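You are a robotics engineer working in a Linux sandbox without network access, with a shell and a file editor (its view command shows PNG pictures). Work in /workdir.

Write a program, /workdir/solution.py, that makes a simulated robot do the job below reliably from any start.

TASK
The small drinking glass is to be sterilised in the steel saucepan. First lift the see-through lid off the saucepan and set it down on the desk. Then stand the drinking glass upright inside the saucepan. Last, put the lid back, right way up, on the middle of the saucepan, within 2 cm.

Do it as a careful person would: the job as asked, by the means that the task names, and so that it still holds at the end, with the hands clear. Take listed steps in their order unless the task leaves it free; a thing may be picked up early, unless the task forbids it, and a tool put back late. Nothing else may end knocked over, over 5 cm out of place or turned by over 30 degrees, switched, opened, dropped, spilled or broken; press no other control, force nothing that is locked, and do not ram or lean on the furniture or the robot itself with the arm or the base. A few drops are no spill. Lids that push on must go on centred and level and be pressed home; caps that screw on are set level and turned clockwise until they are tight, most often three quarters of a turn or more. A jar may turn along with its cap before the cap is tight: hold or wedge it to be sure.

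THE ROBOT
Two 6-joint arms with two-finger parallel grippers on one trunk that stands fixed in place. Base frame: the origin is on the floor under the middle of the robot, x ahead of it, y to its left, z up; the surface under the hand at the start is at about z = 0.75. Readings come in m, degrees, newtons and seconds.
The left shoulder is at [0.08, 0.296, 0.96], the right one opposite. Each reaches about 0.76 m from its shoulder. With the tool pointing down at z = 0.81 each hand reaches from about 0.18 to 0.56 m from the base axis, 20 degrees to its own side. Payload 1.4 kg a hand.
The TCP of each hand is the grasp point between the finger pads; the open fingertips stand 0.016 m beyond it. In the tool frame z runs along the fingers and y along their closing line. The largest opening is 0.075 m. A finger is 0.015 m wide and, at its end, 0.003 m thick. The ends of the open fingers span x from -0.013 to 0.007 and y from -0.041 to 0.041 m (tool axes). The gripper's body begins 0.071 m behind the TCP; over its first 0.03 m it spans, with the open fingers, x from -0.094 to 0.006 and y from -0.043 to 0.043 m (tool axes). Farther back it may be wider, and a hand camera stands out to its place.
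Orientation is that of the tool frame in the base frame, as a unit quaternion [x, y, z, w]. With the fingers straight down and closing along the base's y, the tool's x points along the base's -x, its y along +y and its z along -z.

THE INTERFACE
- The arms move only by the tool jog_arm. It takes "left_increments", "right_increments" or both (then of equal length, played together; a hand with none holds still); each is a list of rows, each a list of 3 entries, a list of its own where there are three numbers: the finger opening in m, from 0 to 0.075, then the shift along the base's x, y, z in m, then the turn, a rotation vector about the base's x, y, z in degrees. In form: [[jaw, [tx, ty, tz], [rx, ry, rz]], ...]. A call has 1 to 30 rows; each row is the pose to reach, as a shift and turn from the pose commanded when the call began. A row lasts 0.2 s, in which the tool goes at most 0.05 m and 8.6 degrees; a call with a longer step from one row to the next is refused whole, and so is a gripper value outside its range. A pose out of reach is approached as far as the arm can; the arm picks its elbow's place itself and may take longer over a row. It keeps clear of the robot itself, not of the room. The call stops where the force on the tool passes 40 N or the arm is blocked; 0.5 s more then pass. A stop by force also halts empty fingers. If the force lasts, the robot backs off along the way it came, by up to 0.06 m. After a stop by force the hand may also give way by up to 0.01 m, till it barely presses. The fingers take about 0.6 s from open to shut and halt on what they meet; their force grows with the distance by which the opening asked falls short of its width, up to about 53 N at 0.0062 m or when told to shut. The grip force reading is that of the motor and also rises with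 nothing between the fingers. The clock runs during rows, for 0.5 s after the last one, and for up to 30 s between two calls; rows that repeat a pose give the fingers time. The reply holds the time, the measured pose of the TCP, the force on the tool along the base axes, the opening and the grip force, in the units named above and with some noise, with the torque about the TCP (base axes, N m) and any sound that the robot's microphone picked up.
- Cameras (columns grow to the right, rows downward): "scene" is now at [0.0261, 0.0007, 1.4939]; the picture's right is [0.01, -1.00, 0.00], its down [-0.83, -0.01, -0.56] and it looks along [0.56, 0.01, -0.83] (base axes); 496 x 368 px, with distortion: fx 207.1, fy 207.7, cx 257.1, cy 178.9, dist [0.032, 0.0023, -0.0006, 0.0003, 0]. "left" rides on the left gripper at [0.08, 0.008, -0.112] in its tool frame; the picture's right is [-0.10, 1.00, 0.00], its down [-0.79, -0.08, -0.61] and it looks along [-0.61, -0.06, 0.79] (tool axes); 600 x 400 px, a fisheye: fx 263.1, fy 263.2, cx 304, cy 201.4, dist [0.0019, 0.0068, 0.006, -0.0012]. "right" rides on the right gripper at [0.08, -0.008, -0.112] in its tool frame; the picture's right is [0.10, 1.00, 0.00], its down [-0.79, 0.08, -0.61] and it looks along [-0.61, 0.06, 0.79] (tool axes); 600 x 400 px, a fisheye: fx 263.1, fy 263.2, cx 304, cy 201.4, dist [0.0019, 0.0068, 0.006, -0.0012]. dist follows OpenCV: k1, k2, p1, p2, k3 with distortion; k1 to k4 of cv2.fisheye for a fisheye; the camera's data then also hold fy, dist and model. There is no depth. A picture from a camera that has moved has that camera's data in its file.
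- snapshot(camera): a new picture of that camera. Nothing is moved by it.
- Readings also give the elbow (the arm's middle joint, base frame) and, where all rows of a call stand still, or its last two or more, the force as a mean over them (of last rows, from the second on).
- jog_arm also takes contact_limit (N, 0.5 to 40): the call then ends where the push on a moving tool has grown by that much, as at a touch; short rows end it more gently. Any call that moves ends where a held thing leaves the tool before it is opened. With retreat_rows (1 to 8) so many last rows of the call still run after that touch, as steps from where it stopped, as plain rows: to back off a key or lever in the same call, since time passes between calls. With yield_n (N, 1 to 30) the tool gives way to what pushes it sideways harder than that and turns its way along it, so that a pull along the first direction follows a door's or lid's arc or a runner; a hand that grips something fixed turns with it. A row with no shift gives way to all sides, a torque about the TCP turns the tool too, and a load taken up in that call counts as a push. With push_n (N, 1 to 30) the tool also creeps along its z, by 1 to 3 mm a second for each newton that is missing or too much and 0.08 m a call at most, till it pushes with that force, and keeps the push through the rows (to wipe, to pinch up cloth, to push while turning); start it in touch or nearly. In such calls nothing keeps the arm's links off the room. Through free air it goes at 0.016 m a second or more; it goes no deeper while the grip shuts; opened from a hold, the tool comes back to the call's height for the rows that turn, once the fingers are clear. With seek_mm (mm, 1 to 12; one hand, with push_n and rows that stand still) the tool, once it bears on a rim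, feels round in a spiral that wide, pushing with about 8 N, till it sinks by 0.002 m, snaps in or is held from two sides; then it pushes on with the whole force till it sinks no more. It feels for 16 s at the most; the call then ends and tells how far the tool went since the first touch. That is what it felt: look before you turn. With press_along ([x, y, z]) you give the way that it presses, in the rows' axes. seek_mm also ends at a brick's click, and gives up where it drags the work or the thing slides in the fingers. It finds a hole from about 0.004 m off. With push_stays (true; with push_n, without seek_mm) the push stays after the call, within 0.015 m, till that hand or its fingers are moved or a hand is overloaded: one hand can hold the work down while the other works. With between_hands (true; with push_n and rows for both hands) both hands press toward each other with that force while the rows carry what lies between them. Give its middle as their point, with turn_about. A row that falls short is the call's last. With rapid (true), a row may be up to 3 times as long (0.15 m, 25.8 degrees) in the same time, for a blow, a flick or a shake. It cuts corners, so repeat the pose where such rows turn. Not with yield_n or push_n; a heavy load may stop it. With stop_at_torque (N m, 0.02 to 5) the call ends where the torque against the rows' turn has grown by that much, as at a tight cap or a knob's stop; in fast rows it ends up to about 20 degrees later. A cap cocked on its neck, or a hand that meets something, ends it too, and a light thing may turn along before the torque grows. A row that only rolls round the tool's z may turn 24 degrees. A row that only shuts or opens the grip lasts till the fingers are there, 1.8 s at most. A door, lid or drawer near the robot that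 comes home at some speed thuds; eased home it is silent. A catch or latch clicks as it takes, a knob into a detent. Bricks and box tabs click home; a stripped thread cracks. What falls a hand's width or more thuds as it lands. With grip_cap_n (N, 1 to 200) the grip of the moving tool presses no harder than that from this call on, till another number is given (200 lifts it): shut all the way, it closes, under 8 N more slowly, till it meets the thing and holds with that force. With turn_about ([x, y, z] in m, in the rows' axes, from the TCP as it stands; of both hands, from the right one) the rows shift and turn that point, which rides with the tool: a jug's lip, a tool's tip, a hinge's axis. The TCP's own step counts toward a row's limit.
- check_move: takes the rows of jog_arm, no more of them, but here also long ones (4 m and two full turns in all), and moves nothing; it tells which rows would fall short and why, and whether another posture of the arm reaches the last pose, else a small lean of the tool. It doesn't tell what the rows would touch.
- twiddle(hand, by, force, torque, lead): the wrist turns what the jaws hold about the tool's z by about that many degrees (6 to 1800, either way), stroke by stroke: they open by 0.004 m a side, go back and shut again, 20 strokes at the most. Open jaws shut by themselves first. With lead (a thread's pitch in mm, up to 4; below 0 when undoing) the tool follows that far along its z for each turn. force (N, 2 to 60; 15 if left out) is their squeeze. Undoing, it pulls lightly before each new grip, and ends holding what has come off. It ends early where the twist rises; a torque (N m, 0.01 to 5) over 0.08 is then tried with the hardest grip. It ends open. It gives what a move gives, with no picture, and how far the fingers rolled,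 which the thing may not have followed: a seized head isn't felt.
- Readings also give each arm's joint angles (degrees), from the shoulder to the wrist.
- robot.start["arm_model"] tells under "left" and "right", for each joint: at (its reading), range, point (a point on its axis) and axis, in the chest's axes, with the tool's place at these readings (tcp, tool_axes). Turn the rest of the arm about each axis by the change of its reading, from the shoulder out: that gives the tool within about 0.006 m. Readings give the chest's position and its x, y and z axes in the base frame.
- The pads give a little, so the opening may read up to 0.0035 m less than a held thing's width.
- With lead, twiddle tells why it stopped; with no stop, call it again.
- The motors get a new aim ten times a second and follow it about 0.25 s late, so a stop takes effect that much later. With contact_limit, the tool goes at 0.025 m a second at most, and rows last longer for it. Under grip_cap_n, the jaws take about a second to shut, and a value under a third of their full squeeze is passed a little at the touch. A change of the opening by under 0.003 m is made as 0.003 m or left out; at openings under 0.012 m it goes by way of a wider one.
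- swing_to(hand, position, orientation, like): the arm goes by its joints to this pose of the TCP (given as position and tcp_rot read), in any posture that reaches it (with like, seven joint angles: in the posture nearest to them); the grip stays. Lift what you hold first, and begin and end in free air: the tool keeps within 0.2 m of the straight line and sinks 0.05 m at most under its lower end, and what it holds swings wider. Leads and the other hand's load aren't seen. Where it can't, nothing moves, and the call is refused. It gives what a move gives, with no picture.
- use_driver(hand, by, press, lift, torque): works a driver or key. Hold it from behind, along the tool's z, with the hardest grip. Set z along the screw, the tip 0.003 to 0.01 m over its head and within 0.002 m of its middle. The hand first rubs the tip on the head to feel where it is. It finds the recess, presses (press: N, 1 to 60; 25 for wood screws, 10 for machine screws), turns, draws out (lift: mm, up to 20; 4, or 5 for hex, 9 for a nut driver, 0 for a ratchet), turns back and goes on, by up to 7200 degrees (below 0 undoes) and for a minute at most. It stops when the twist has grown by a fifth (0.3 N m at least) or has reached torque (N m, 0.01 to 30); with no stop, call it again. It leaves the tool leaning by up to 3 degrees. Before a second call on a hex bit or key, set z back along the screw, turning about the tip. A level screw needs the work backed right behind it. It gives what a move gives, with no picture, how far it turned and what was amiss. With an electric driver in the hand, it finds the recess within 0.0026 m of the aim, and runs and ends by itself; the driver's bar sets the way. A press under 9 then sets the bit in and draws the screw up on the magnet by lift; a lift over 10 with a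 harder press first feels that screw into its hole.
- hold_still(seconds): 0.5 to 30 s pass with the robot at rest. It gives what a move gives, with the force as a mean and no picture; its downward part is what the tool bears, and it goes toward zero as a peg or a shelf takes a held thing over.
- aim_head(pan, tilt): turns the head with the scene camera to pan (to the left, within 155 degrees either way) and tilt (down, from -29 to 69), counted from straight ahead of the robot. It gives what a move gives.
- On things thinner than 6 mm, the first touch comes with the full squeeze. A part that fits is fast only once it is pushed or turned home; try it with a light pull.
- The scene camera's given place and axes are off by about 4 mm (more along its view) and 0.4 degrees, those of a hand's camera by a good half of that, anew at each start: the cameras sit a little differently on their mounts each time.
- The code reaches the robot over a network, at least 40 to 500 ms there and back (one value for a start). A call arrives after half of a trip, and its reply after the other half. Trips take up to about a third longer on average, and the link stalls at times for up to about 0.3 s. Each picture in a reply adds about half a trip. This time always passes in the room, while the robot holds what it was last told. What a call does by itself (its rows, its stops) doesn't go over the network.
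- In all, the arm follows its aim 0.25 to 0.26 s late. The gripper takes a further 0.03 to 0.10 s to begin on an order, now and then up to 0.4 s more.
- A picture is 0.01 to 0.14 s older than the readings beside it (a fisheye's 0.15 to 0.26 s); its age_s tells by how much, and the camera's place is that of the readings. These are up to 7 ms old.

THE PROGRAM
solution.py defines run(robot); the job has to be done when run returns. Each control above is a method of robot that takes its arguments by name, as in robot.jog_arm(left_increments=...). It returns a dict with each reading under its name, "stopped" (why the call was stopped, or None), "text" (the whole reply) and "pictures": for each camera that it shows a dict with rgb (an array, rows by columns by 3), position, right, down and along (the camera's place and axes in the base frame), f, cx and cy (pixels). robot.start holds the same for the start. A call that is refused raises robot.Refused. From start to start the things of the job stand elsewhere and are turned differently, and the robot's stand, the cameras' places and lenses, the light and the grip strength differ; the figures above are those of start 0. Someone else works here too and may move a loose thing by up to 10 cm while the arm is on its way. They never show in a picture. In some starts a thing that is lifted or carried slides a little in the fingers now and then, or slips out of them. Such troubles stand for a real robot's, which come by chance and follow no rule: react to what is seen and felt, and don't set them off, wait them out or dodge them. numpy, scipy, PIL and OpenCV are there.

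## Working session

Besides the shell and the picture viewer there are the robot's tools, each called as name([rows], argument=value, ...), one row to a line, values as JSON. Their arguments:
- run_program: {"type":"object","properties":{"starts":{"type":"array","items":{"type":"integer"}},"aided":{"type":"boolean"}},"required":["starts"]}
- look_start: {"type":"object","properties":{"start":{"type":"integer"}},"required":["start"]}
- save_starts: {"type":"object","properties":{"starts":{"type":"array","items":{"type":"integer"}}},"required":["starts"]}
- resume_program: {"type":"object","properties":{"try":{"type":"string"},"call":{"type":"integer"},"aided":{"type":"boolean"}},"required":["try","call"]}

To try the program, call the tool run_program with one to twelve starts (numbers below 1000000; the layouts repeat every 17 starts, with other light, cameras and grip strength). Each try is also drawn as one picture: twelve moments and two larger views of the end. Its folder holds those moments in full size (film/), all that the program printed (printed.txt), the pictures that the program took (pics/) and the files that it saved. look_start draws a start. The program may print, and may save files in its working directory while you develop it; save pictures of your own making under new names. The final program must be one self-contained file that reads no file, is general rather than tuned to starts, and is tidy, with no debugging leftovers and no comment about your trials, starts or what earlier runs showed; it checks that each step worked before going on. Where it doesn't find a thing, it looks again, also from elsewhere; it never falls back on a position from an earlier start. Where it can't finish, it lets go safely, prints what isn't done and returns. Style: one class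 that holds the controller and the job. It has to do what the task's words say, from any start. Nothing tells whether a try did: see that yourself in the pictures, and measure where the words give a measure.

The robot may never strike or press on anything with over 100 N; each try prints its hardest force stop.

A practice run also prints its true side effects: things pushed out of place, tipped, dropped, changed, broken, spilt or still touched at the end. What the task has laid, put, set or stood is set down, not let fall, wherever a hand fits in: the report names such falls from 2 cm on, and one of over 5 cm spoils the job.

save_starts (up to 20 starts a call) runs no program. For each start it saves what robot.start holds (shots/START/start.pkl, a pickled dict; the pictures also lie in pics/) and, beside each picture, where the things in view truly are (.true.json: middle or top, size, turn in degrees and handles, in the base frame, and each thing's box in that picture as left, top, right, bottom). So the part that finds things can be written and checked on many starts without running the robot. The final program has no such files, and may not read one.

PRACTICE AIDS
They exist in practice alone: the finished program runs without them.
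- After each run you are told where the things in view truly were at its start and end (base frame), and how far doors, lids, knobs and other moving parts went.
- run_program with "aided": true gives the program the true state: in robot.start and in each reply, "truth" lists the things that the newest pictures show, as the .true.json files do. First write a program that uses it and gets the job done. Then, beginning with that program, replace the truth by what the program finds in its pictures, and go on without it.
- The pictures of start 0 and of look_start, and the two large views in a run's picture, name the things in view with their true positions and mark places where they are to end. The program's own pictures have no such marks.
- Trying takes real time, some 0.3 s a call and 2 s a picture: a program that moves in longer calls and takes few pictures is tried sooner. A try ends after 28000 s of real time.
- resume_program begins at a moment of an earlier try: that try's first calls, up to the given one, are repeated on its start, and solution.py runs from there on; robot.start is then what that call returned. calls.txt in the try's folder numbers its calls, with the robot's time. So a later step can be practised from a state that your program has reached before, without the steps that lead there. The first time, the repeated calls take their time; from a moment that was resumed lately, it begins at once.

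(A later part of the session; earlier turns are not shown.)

View /workdir/runs/022_start215/film.png

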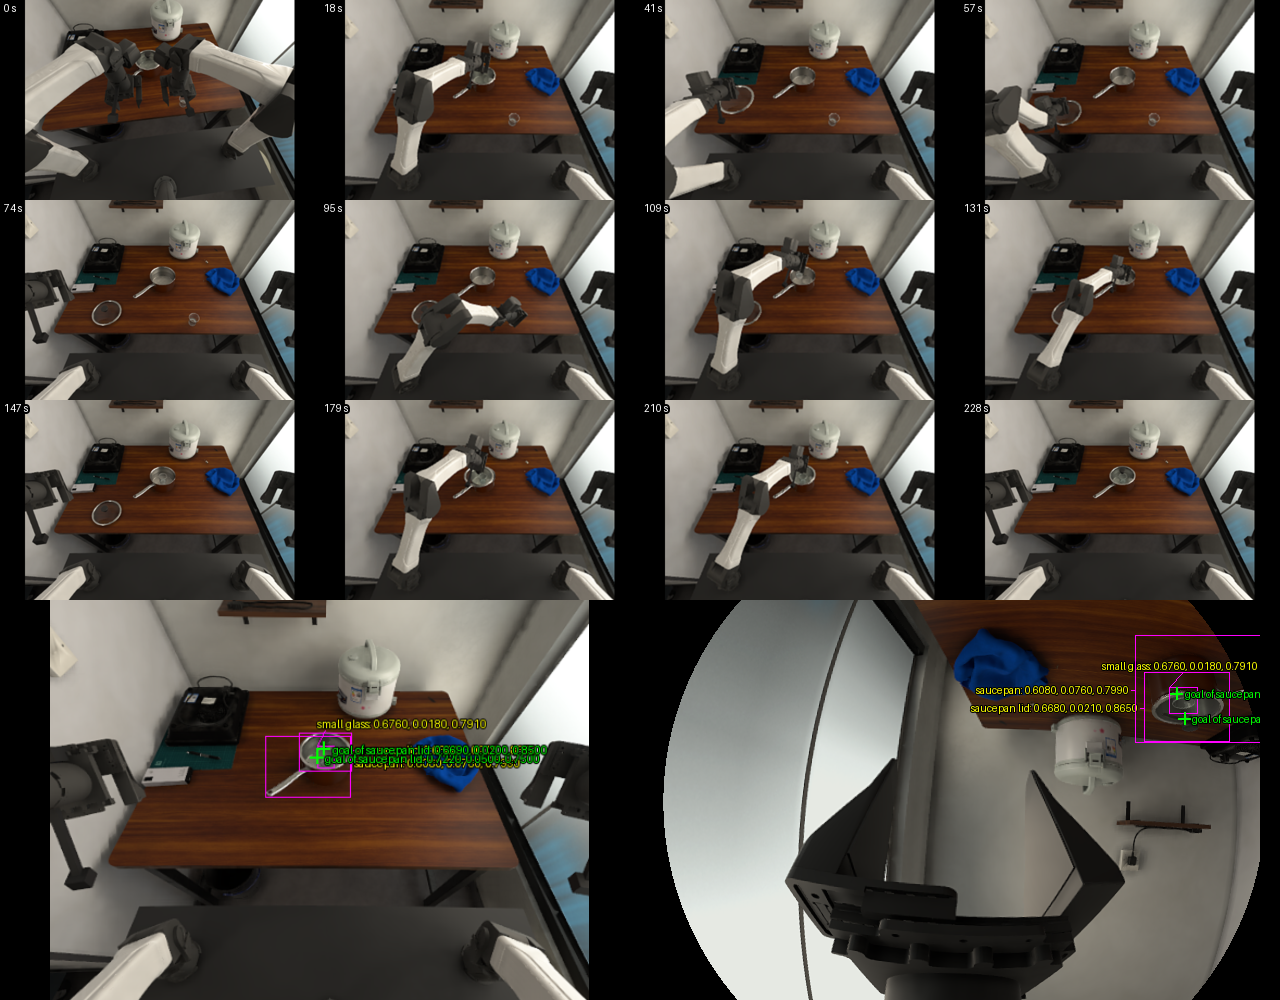

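View /workdir/runs/022_start205/film.png

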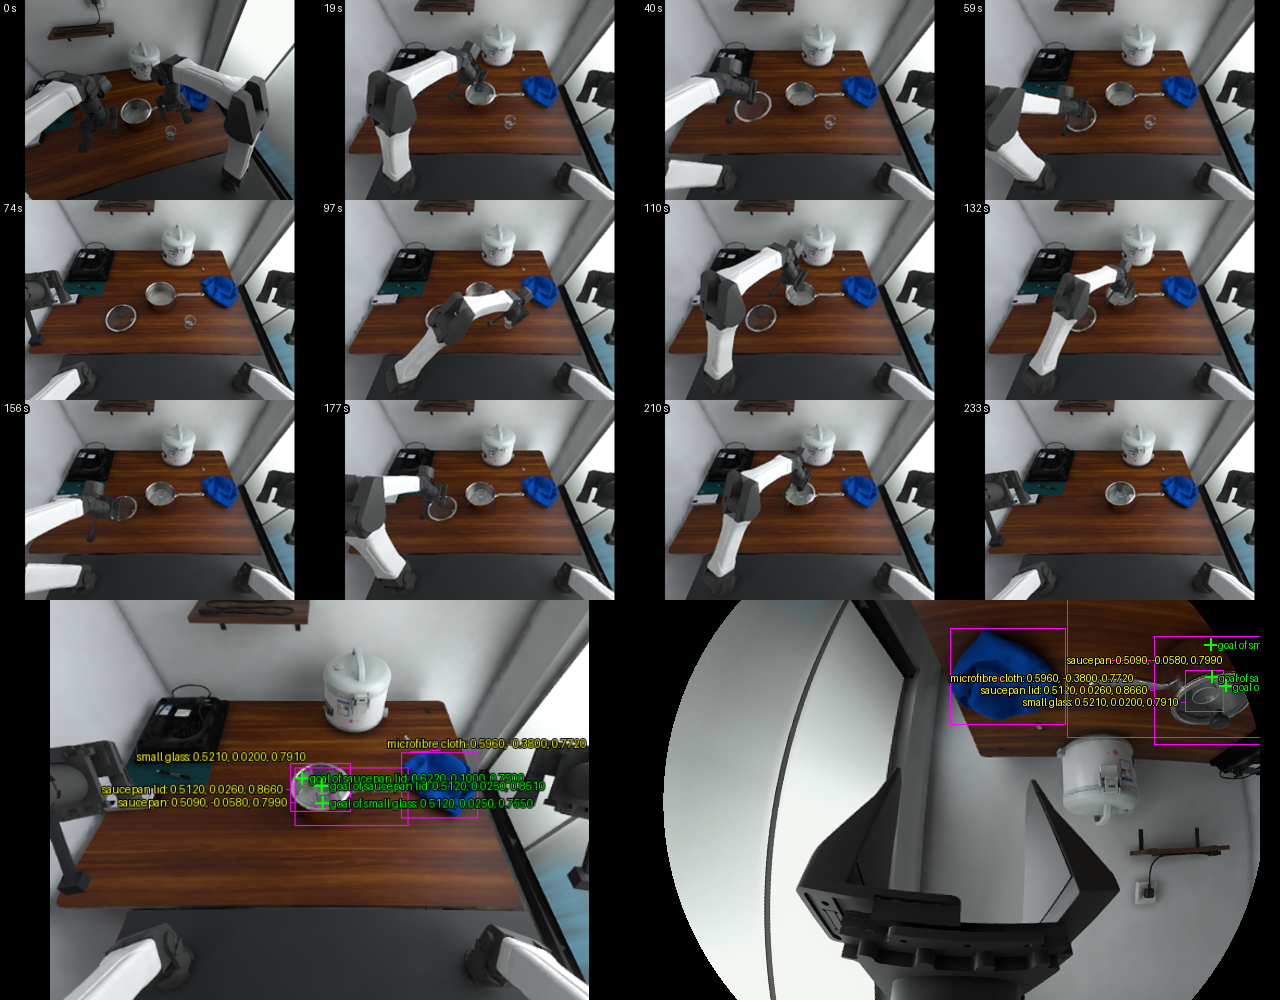

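run_program(starts=[216,217,218,219,220,1001,1002,1003,1004,1005,1006,1007], aided=false)

```text
start 216: the program ran to its end; ended at 193 s after 97 calls; force stops 0; side effects: none; picture: runs/023_start216/film.png
truly, at the start (base frame, m): saucepan lid middle [0.587, -0.06, 0.865], turned 80.0 degrees; repair desk top [0.672, 0.05, 0.75], turned -90.0 degrees; small glass middle [0.418, -0.169, 0.786], turned -145.0 degrees; saucepan top [0.587, -0.06, 0.755], turned 80.0 degrees; saucepan middle [0.601, 0.022, 0.799], turned 80.0 degrees
truly, at the end (base frame, m): saucepan lid middle [0.587, -0.061, 0.865], turned 80.0 degrees; repair desk top [0.672, 0.05, 0.75], turned -90.0 degrees; small glass middle [0.605, -0.052, 0.791], turned -137.0 degrees; saucepan top [0.588, -0.06, 0.755], turned 81.0 degrees; saucepan middle [0.601, 0.022, 0.799], turned 81.0 degrees
truly, parts that move: lid latch turns from 0 (shut) to 60 (open) degrees: -0 at the start, -0 to -0 on the way, -0 at the end; rice cooker lid turns from 0 (shut) to 93 (open) degrees: -0 at the start, -0 to -0 on the way, -0 at the end; cook lever slides from 0 (shut) to 12 (open) mm: -0 at the start, -0 to -0 on the way, -0 at the end
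Done: the glass stands in the saucepan and the lid is back on.

start 217: the program ran to its end; ended at 204 s after 104 calls; force stops 0; side effects: none; picture: runs/023_start217/film.png
truly, at the start (base frame, m): saucepan lid middle [0.608, 0.106, 0.865], turned -95.0 degrees; small glass middle [0.384, -0.006, 0.786], turned 110.0 degrees; saucepan top [0.608, 0.106, 0.755], turned -95.0 degrees; saucepan middle [0.601, 0.023, 0.799], turned -95.0 degrees
truly, at the end (base frame, m): saucepan lid middle [0.608, 0.106, 0.865], turned -95.0 degrees; repair desk top [0.672, 0.15, 0.75], turned -90.0 degrees; small glass middle [0.625, 0.101, 0.791], turned 133.0 degrees; saucepan top [0.608, 0.106, 0.755], turned -95.0 degrees; saucepan middle [0.601, 0.023, 0.799], turned -95.0 degrees
truly, parts that move: lid latch turns from 0 (shut) to 60 (open) degrees: -0 at the start, -0 to -0 on the way, -0 at the end; cook lever slides from 0 (shut) to 12 (open) mm: -0 at the start, -0 to -0 on the way, -0 at the end; rice cooker lid turns from 0 (shut) to 93 (open) degrees: -0 at the start, -0 to -0 on the way, -0 at the end
Done: the glass stands in the saucepan and the lid is back on.

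start 218: the program ran to its end; ended at 205 s after 104 calls; force stops 0; side effects: none; picture: runs/023_start218/film.png
truly, at the start (base frame, m): saucepan lid middle [0.515, 0.215, 0.865], turned -40.0 degrees; small glass middle [0.406, -0.169, 0.786], turned 160.0 degrees; saucepan top [0.515, 0.215, 0.755], turned -40.0 degrees; saucepan middle [0.579, 0.161, 0.799], turned -40.0 degrees
truly, at the end (base frame, m): saucepan lid middle [0.514, 0.214, 0.865], turned -40.0 degrees; repair desk top [0.672, 0.15, 0.75], turned -90.0 degrees; small glass middle [0.533, 0.211, 0.791], turned -158.0 degrees; saucepan top [0.515, 0.215, 0.755], turned -40.0 degrees; saucepan middle [0.579, 0.161, 0.799], turned -40.0 degrees
truly, parts that move: lid latch turns from 0 (shut) to 60 (open) degrees: -0 at the start, -0 to -0 on the way, -0 at the end
Done: the glass stands in the saucepan and the lid is back on.

start 219: the program ran to its end; ended at 179 s after 98 calls; force stops 0; side effects: none; picture: runs/023_start219/film.png
truly, at the start (base frame, m): saucepan lid middle [0.497, 0.11, 0.865], turned 154.0 degrees; small glass middle [0.44, -0.166, 0.786], turned 81.0 degrees; saucepan top [0.497, 0.11, 0.755], turned 154.0 degrees; saucepan middle [0.422, 0.147, 0.799], turned 154.0 degrees
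truly, at the end (base frame, m): saucepan lid middle [0.499, 0.109, 0.866], turned 155.0 degrees; small glass middle [0.515, 0.127, 0.791], turned 98.0 degrees; saucepan top [0.497, 0.11, 0.755], turned 154.0 degrees; saucepan middle [0.422, 0.147, 0.799], turned 154.0 degrees; microfibre cloth middle [0.596, -0.33, 0.772], its own corners [[0.626, -0.242, 0.753], [0.708, -0.41, 0.757], [0.566, -0.411, 0.759], [0.538, -0.25, 0.753]], 38% lying open
truly, parts that move: lid latch turns from 0 (shut) to 60 (open) degrees: -0 at the start, -0 to -0 on the way, -0 at the end; power bank button slides from 0 (shut) to 1 (open) mm: -0 at the start, -0 to -0 on the way, -0 at the end; cook lever slides from 0 (shut) to 12 (open) mm: -0 at the start, -0 to -0 on the way, -0 at the end
Done: the glass stands in the saucepan and the lid is back on.

start 220: the program ran to its end; ended at 200 s after 98 calls; force stops 0; side effects: none; picture: runs/023_start220/film.png
truly, at the start (base frame, m): saucepan lid middle [0.498, 0.04, 0.865], turned -172.0 degrees; repair desk top [0.672, 0.05, 0.75], turned -90.0 degrees; small glass middle [0.453, -0.27, 0.786], turned -49.0 degrees; saucepan top [0.498, 0.04, 0.755], turned -172.0 degrees; saucepan middle [0.416, 0.028, 0.799], turned -172.0 degrees
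truly, at the end (base frame, m): saucepan lid middle [0.499, 0.04, 0.866], turned -171.0 degrees; repair desk top [0.672, 0.05, 0.75], turned -90.0 degrees; small glass middle [0.505, 0.044, 0.791], turned -15.0 degrees; saucepan top [0.498, 0.04, 0.755], turned -172.0 degrees; saucepan middle [0.416, 0.028, 0.799], turned -172.0 degrees
truly, parts that move: lid latch turns from 0 (shut) to 60 (open) degrees: -0 at the start, -0 to -0 on the way, -0 at the end; power bank button slides from 0 (shut) to 1 (open) mm: -0 at the start, -0 to -0 on the way, -0 at the end
Done: the glass stands in the saucepan and the lid is back on.

start 1001: the program ran to its end; ended at 214 s after 112 calls; force stops 0; side effects: none; picture: runs/023_start1001/film.png
truly, at the start (base frame, m): saucepan lid middle [0.497, 0.11, 0.865], turned 154.0 degrees; small glass middle [0.44, -0.166, 0.786], turned 81.0 degrees; saucepan top [0.497, 0.11, 0.755], turned 154.0 degrees; saucepan middle [0.422, 0.147, 0.799], turned 154.0 degrees; power bank middle [0.516, 0.68, 0.762], turned -85.0 degrees
truly, at the end (base frame, m): saucepan lid middle [0.499, 0.11, 0.866], turned 179.0 degrees; small glass middle [0.505, 0.107, 0.791], turned 116.0 degrees; saucepan top [0.497, 0.11, 0.755], turned 154.0 degrees; saucepan middle [0.423, 0.146, 0.799], turned 154.0 degrees; microfibre cloth middle [0.596, -0.33, 0.772], its own corners [[0.626, -0.242, 0.753], [0.708, -0.41, 0.757], [0.566, -0.41, 0.759], [0.538, -0.25, 0.753]], 38% lying open
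truly, parts that move: lid latch turns from 0 (shut) to 60 (open) degrees: -0 at the start, -0 to -0 on the way, -0 at the end; cook lever slides from 0 (shut) to 12 (open) mm: -0 at the start, -0 to -0 on the way, -0 at the end; power bank button slides from 0 (shut) to 1 (open) mm: -0 at the start, -0 to -0 on the way, -0 at the end
Setback: the lid has left the fingers.
Done: the glass stands in the saucepan and the lid is back on.

start 1002: the program ran to its end; ended at 279 s after 150 calls; force stops 0; side effects: none; picture: runs/023_start1002/film.png
truly, at the start (base frame, m): saucepan lid middle [0.498, 0.04, 0.865], turned -172.0 degrees; repair desk top [0.672, 0.05, 0.75], turned -90.0 degrees; small glass middle [0.453, -0.27, 0.786], turned -49.0 degrees; saucepan top [0.498, 0.04, 0.755], turned -172.0 degrees; saucepan middle [0.416, 0.028, 0.799], turned -172.0 degrees
truly, at the end (base frame, m): saucepan lid middle [0.498, 0.039, 0.865], turned -179.0 degrees; repair desk top [0.672, 0.05, 0.75], turned -90.0 degrees; small glass middle [0.509, 0.048, 0.791], turned -11.0 degrees; saucepan top [0.498, 0.04, 0.755], turned -172.0 degrees; saucepan middle [0.416, 0.027, 0.799], turned -172.0 degrees
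truly, parts that move: lid latch turns from 0 (shut) to 60 (open) degrees: -0 at the start, -0 to -0 on the way, -0 at the end; power bank button slides from 0 (shut) to 1 (open) mm: -0 at the start, -0 to -0 on the way, -0 at the end; cook lever slides from 0 (shut) to 12 (open) mm: -0 at the start, -0 to -0 on the way, -0 at the end
Setback: the lid has left the fingers.
Setback: the lid has left the fingers.
Setback: the lid has left the fingers.
Done: the glass stands in the saucepan and the lid is back on.

start 1003: the program ran to its end; ended at 201 s after 110 calls; force stops 0; side effects: none; picture: runs/023_start1003/film.png
truly, at the start (base frame, m): saucepan lid middle [0.572, 0.131, 0.865], turned 38.0 degrees; repair desk top [0.672, 0.1, 0.75], turned -90.0 degrees; small glass middle [0.314, 0.006, 0.786], turned -21.0 degrees; saucepan top [0.572, 0.131, 0.755], turned 38.0 degrees; saucepan middle [0.638, 0.182, 0.799], turned 38.0 degrees
truly, at the end (base frame, m): saucepan lid middle [0.573, 0.131, 0.865], turned 55.0 degrees; repair desk top [0.672, 0.1, 0.75], turned -90.0 degrees; small glass middle [0.591, 0.125, 0.791], turned 10.0 degrees; saucepan top [0.572, 0.131, 0.755], turned 38.0 degrees; saucepan middle [0.638, 0.182, 0.799], turned 38.0 degrees
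truly, parts that move: lid latch turns from 0 (shut) to 60 (open) degrees: -0 at the start, -0 to -0 on the way, -0 at the end; cook lever slides from 0 (shut) to 12 (open) mm: -0 at the start, -0 to -0 on the way, -0 at the end; power bank button slides from 0 (shut) to 1 (open) mm: -0 at the start, -0 to -0 on the way, -0 at the end
Setback: the lid is 10 cm from where it was seen.
Done: the glass stands in the saucepan and the lid is back on.

start 1004: the program ran to its end; ended at 216 s after 96 calls; force stops 0; side effects: none; picture: runs/023_start1004/film.png
truly, at the start (base frame, m): saucepan lid middle [0.512, 0.025, 0.865], turned -92.0 degrees; small glass middle [0.345, -0.14, 0.786], turned -126.0 degrees; saucepan top [0.512, 0.025, 0.755], turned -92.0 degrees; saucepan middle [0.509, -0.058, 0.799], turned -92.0 degrees; microfibre cloth middle [0.596, -0.38, 0.772], its own corners [[0.626, -0.292, 0.753], [0.708, -0.46, 0.757], [0.566, -0.461, 0.759], [0.538, -0.3, 0.753]], 38% lying open
truly, at the end (base frame, m): saucepan lid middle [0.512, 0.024, 0.865], turned -93.0 degrees; repair desk top [0.622, 0.1, 0.75], turned -90.0 degrees; small glass middle [0.516, 0.022, 0.791], turned -101.0 degrees; saucepan top [0.512, 0.025, 0.755], turned -92.0 degrees; saucepan middle [0.509, -0.058, 0.799], turned -92.0 degrees; microfibre cloth middle [0.596, -0.38, 0.772], its own corners [[0.626, -0.292, 0.753], [0.708, -0.46, 0.757], [0.566, -0.461, 0.759], [0.538, -0.3, 0.753]], 38% lying open
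truly, parts that move: lid latch turns from 0 (shut) to 60 (open) degrees: -0 at the start, -0 to -0 on the way, -0 at the end; cook lever slides from 0 (shut) to 12 (open) mm: -0 at the start, -0 to -0 on the way, -0 at the end; power bank button slides from 0 (shut) to 1 (open) mm: -0 at the start, -0 to -0 on the way, -0 at the end
Done: the glass stands in the saucepan and the lid is back on.

start 1005: the program ran to its end; ended at 187 s after 97 calls; force stops 0; side effects: none; picture: runs/023_start1005/film.png
truly, at the start (base frame, m): saucepan lid middle [0.41, 0.146, 0.865], turned 2.0 degrees; repair desk top [0.622, 0.1, 0.75], turned -90.0 degrees; small glass middle [0.407, -0.082, 0.786], turned 46.0 degrees; saucepan top [0.41, 0.146, 0.755], turned 2.0 degrees; saucepan middle [0.493, 0.15, 0.799], turned 2.0 degrees
truly, at the end (base frame, m): saucepan lid middle [0.411, 0.146, 0.866], turned 3.0 degrees; repair desk top [0.622, 0.1, 0.75], turned -90.0 degrees; small glass middle [0.417, 0.141, 0.791], turned 70.0 degrees; saucepan top [0.41, 0.146, 0.755], turned 2.0 degrees; saucepan middle [0.493, 0.15, 0.799], turned 2.0 degrees; microfibre cloth middle [0.596, -0.38, 0.772], its own corners [[0.626, -0.292, 0.753], [0.708, -0.46, 0.757], [0.566, -0.461, 0.759], [0.538, -0.3, 0.753]], 38% lying open
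truly, parts that move: lid latch turns from 0 (shut) to 60 (open) degrees: -0 at the start, -0 to -0 on the way, -0 at the end
Done: the glass stands in the saucepan and the lid is back on.

start 1006: the program ran to its end; ended at 210 s after 105 calls; force stops 0; side effects: none; picture: runs/023_start1006/film.png
truly, at the start (base frame, m): saucepan lid middle [0.528, 0.174, 0.865], turned -142.0 degrees; repair desk top [0.622, 0.1, 0.75], turned -90.0 degrees; small glass middle [0.265, -0.179, 0.786], turned 110.0 degrees; saucepan top [0.528, 0.174, 0.755], turned -142.0 degrees; saucepan middle [0.463, 0.122, 0.799], turned -142.0 degrees
truly, at the end (base frame, m): saucepan lid middle [0.53, 0.174, 0.866], turned -151.0 degrees; repair desk top [0.622, 0.1, 0.75], turned -90.0 degrees; small glass middle [0.537, 0.174, 0.791], turned 163.0 degrees; saucepan top [0.528, 0.174, 0.755], turned -141.0 degrees; saucepan middle [0.463, 0.122, 0.799], turned -141.0 degrees
truly, parts that move: lid latch turns from 0 (shut) to 60 (open) degrees: -0 at the start, -0 to -0 on the way, -0 at the end; cook lever slides from 0 (shut) to 12 (open) mm: -0 at the start, -0 to -0 on the way, -0 at the end; pen button slides from 0 (shut) to 5 (open) mm: -0 at the start, -0 to -0 on the way, -0 at the end
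Setback: the lid is 7 cm from where it was seen.
Done: the glass stands in the saucepan and the lid is back on.

start 1007: the program ran to its end; ended at 187 s after 95 calls; force stops 0; side effects: none; picture: runs/023_start1007/film.png
truly, at the start (base frame, m): saucepan lid middle [0.564, 0.11, 0.865], turned 136.0 degrees; repair desk top [0.672, 0.1, 0.75], turned -90.0 degrees; small glass middle [0.272, -0.077, 0.786], turned 69.0 degrees; saucepan top [0.564, 0.11, 0.755], turned 136.0 degrees; saucepan middle [0.504, 0.168, 0.799], turned 136.0 degrees
truly, at the end (base frame, m): saucepan lid middle [0.564, 0.11, 0.865], turned 135.0 degrees; repair desk top [0.672, 0.1, 0.75], turned -90.0 degrees; small glass middle [0.581, 0.103, 0.791], turned 108.0 degrees; saucepan top [0.564, 0.11, 0.755], turned 136.0 degrees; saucepan middle [0.504, 0.168, 0.799], turned 136.0 degrees
truly, parts that move: lid latch turns from 0 (shut) to 60 (open) degrees: -0 at the start, -0 to -0 on the way, -0 at the end; cook lever slides from 0 (shut) to 12 (open) mm: -0 at the start, -0 to -0 on the way, -0 at the end
Done: the glass stands in the saucepan and the lid is back on.
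```

View /workdir/runs/023_start1002/film.png

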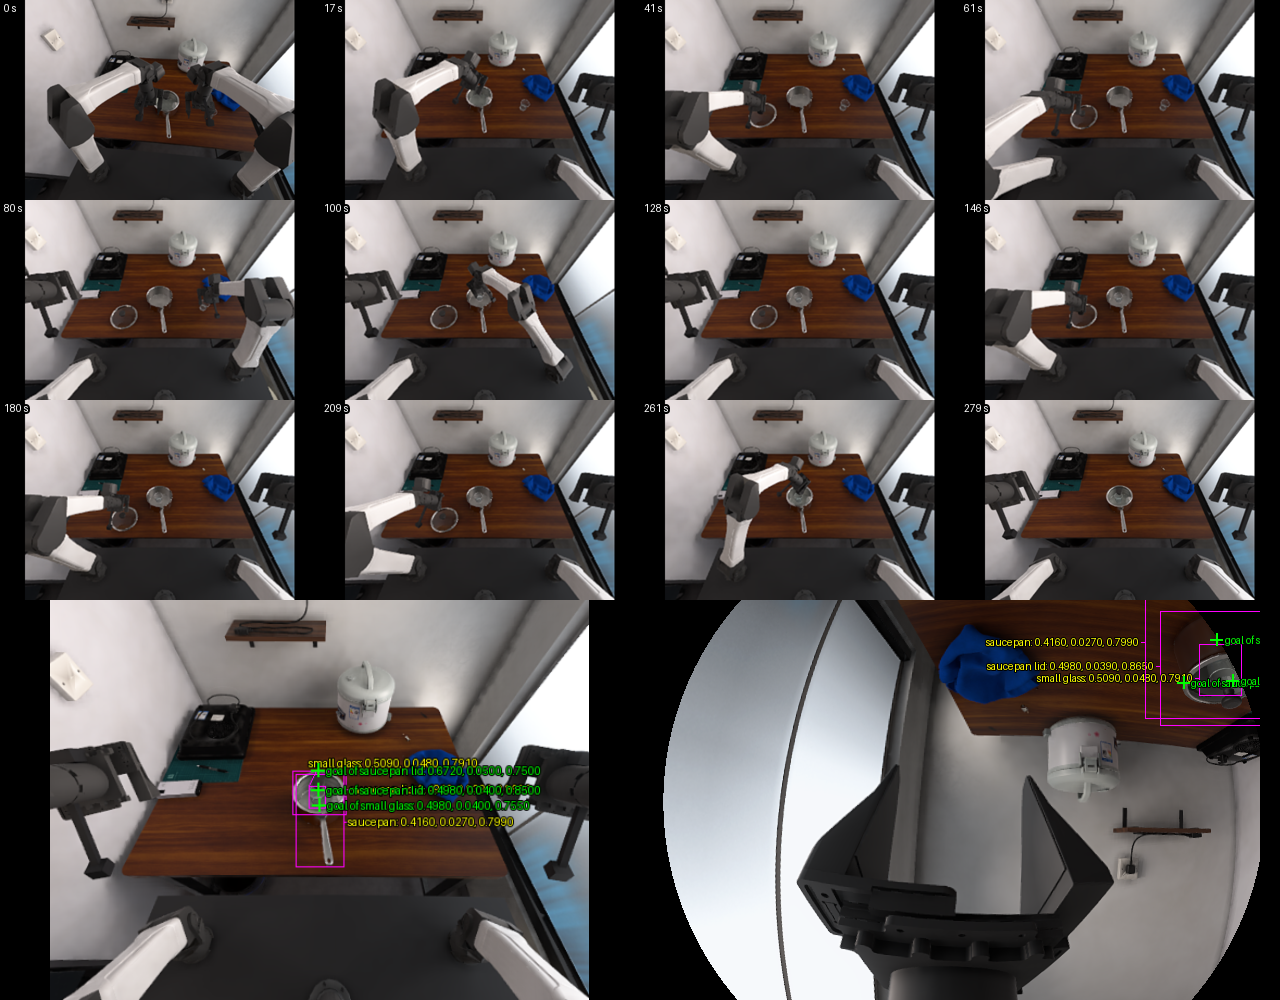

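```bash
cd /workdir && ls runs/023_start1002 runs/023_start1002/pics | head -80; cut -c1-230 runs/023_start1002/calls.txt | head -160
```

```text
runs/023_start1002:
calls.txt
film
film.png
pics
printed.txt
solution.py

runs/023_start1002/pics:
000_left.json
000_left.png
000_right.json
000_right.png
000_scene.json
000_scene.png
005_scene.json
005_scene.png
008_left.json
008_left.png
010_left.json
010_left.png
014_left.json
014_left.png
018_left.json
018_left.png
025_left.json
025_left.png
045_scene.json
045_scene.png
049_right.json
049_right.png
051_right.json
051_right.png
054_right.json
054_right.png
058_right.json
058_right.png
063_right.json
063_right.png
065_right.json
065_right.png
068_right.json
068_right.png
072_right.json
072_right.png
083_right.json
083_right.png
088_scene.json
088_scene.png
091_left.json
091_left.png
094_left.json
094_left.png
096_left.json
096_left.png
100_left.json
100_left.png
108_scene.json
108_scene.png
111_left.json
111_left.png
114_left.json
114_left.png
116_left.json
116_left.png
125_scene.json
125_scene.png
128_left.json
128_left.png
131_left.json
131_left.png
133_left.json
133_left.png
136_left.json
136_left.png
144_scene.json
144_scene.png
147_left.json
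147_left.png
149_left.json
1 3.8 s jog_arm
2 7.7 s jog_arm
3 9.0 s aim_head
4 9.1 s snapshot
5 16.9 s jog_arm
6 17.1 s snapshot
7 19.8 s jog_arm
8 19.9 s snapshot
9 22.8 s jog_arm
10 24.1 s jog_arm
11 24.2 s snapshot
12 26.5 s jog_arm
13 28.8 s jog_arm
14 28.9 s snapshot
15 30.8 s jog_arm
16 32.5 s jog_arm
17 36.3 s jog_arm
18 39.4 s jog_arm
19 41.3 s jog_arm
20 41.5 s snapshot
21 43.5 s jog_arm
22 44.8 s jog_arm
23 46.0 s jog_arm
24 47.3 s jog_arm
25 48.6 s jog_arm
26 50.1 s jog_arm
27 52.1 s jog_arm
28 54.2 s jog_arm
29 56.7 s jog_arm
30 58.8 s jog_arm
31 61.1 s jog_arm
32 62.7 s jog_arm
33 65.4 s jog_arm
34 66.6 s aim_head
35 66.7 s snapshot
36 72.1 s jog_arm
37 73.3 s jog_arm
38 73.5 s snapshot
39 76.6 s jog_arm
40 76.7 s snapshot
41 79.6 s jog_arm
42 79.7 s snapshot
43 82.6 s jog_arm
44 85.1 s jog_arm
45 85.3 s snapshot
46 87.7 s jog_arm
47 89.8 s jog_arm
48 94.3 s jog_arm
49 94.5 s snapshot
50 97.1 s jog_arm
51 97.3 s snapshot
52 100.3 s jog_arm
53 100.5 s snapshot
54 103.0 s jog_arm
55 104.2 s jog_arm
56 105.5 s jog_arm
57 105.8 s snapshot
58 107.8 s jog_arm
59 109.3 s jog_arm
60 111.0 s jog_arm
61 113.1 s jog_arm
62 115.8 s jog_arm
63 118.0 s jog_arm
64 120.5 s jog_arm
65 120.7 s snapshot
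66 122.5 s jog_arm
67 127.8 s jog_arm
68 128.9 s aim_head
69 129.1 s snapshot
70 133.7 s jog_arm
71 135.4 s jog_arm
72 135.6 s snapshot
73 138.2 s jog_arm
74 138.4 s snapshot
75 141.3 s jog_arm
76 141.4 s snapshot
77 143.7 s jog_arm
78 146.2 s jog_arm
79 146.3 s snapshot
80 148.7 s jog_arm
81 151.0 s jog_arm
82 153.2 s jog_arm
83 154.9 s jog_arm
84 157.8 s jog_arm
85 159.0 s aim_head
86 159.1 s snapshot
87 164.3 s jog_arm
88 166.0 s jog_arm
89 166.1 s snapshot
90 169.0 s jog_arm
91 169.2 s snapshot
92 172.0 s jog_arm
93 172.2 s snapshot
94 174.6 s jog_arm
95 177.3 s jog_arm
96 179.5 s jog_arm
97 181.8 s jog_arm
98 183.9 s jog_arm
99 186.8 s jog_arm
100 187.9 s aim_head
101 188.1 s snapshot
102 193.7 s jog_arm
103 195.3 s jog_arm
104 195.5 s snapshot
105 198.2 s jog_arm
106 198.3 s snapshot
107 201.2 s jog_arm
108 201.4 s snapshot
109 203.8 s jog_arm
110 206.3 s jog_arm
111 206.5 s snapshot
112 209.1 s jog_arm
113 211.4 s jog_arm
114 213.4 s jog_arm
115 215.2 s jog_arm
116 218.4 s jog_arm
117 219.6 s aim_head
118 219.8 s snapshot
119 225.6 s jog_arm
120 227.3 s jog_arm
121 227.5 s snapshot
122 230.2 s jog_arm
123 230.3 s snapshot
124 233.2 s jog_arm
125 233.4 s snapshot
126 235.7 s jog_arm
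127 238.1 s jog_arm
128 238.3 s snapshot
129 240.8 s jog_arm
130 243.1 s jog_arm
131 246.8 s jog_arm
132 247.0 s snapshot
133 250.1 s jog_arm
134 250.3 s snapshot
135 253.4 s jog_arm
136 254.7 s jog_arm
137 256.0 s jog_arm
138 256.2 s snapshot
139 258.4 s jog_arm
140 259.6 s jog_arm
141 261.2 s jog_arm
142 262.8 s jog_arm
143 264.9 s jog_arm
144 267.0 s jog_arm
145 269.4 s jog_arm
146 271.5 s jog_arm
147 271.6 s snapshot
148 277.1 s jog_arm
149 278.3 s aim_head
150 278.5 s snapshot
```

```bash
cd /workdir && ls runs/023_start1002/pics/*.png | xargs -n1 basename | tr '\n' ' '; echo; ls runs/023_start1001/pics/*.png | xargs -n1 basename | tr '\n' ' '; python3 - <<'E'
import cv2, numpy as np, glob, os
d='runs/023_start1002/pics/'
names=sorted(os.path.basename(p) for p in glob.glob(d+'*_left.png'))
names=[n for n in names if int(n[:3]) in (14,18) or 94<=int(n[:3])<=160]
tiles=[]
for n in names[:16]:
    im=cv2.imread(d+n); im=cv2.resize(im,(390,260)); cv2.putText(im,n,(5,18),0,0.6,(0,255,255),2); tiles.append(im)
while len(tiles)%4: tiles.append(np.zeros_like(tiles[0]))
cv2.imwrite('dev/slips1002.png',np.vstack([np.hstack(tiles[i:i+4]) for i in range(0,len(tiles),4)]))
E
```

```text
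000_left.png 000_right.png 000_scene.png 005_scene.png 008_left.png 010_left.png 014_left.png 018_left.png 025_left.png 045_scene.png 049_right.png 051_right.png 054_right.png 058_right.png 063_right.png 065_right.png 068_right.png 072_right.png 083_right.png 088_scene.png 091_left.png 094_left.png 096_left.png 100_left.png 108_scene.png 111_left.png 114_left.png 116_left.png 125_scene.png 128_left.png 131_left.png 133_left.png 136_left.png 144_scene.png 147_left.png 149_left.png 152_left.png 155_left.png 160_left.png 162_left.png 166_left.png 176_left.png 180_scene.png 
000_left.png 000_right.png 000_scene.png 005_scene.png 008_left.png 010_left.png 013_left.png 017_left.png 024_left.png 026_left.png 043_scene.png 047_left.png 049_left.png 052_left.png 056_left.png 061_left.png 063_left.png 066_left.png 068_left.png 078_left.png 083_scene.png 086_left.png 089_left.png 091_left.png 101_scene.png 104_left.png 107_left.png 109_left.png 113_left.png 118_left.png 120_left.png 124_left.png 135_left.png 138_scene.png 
```

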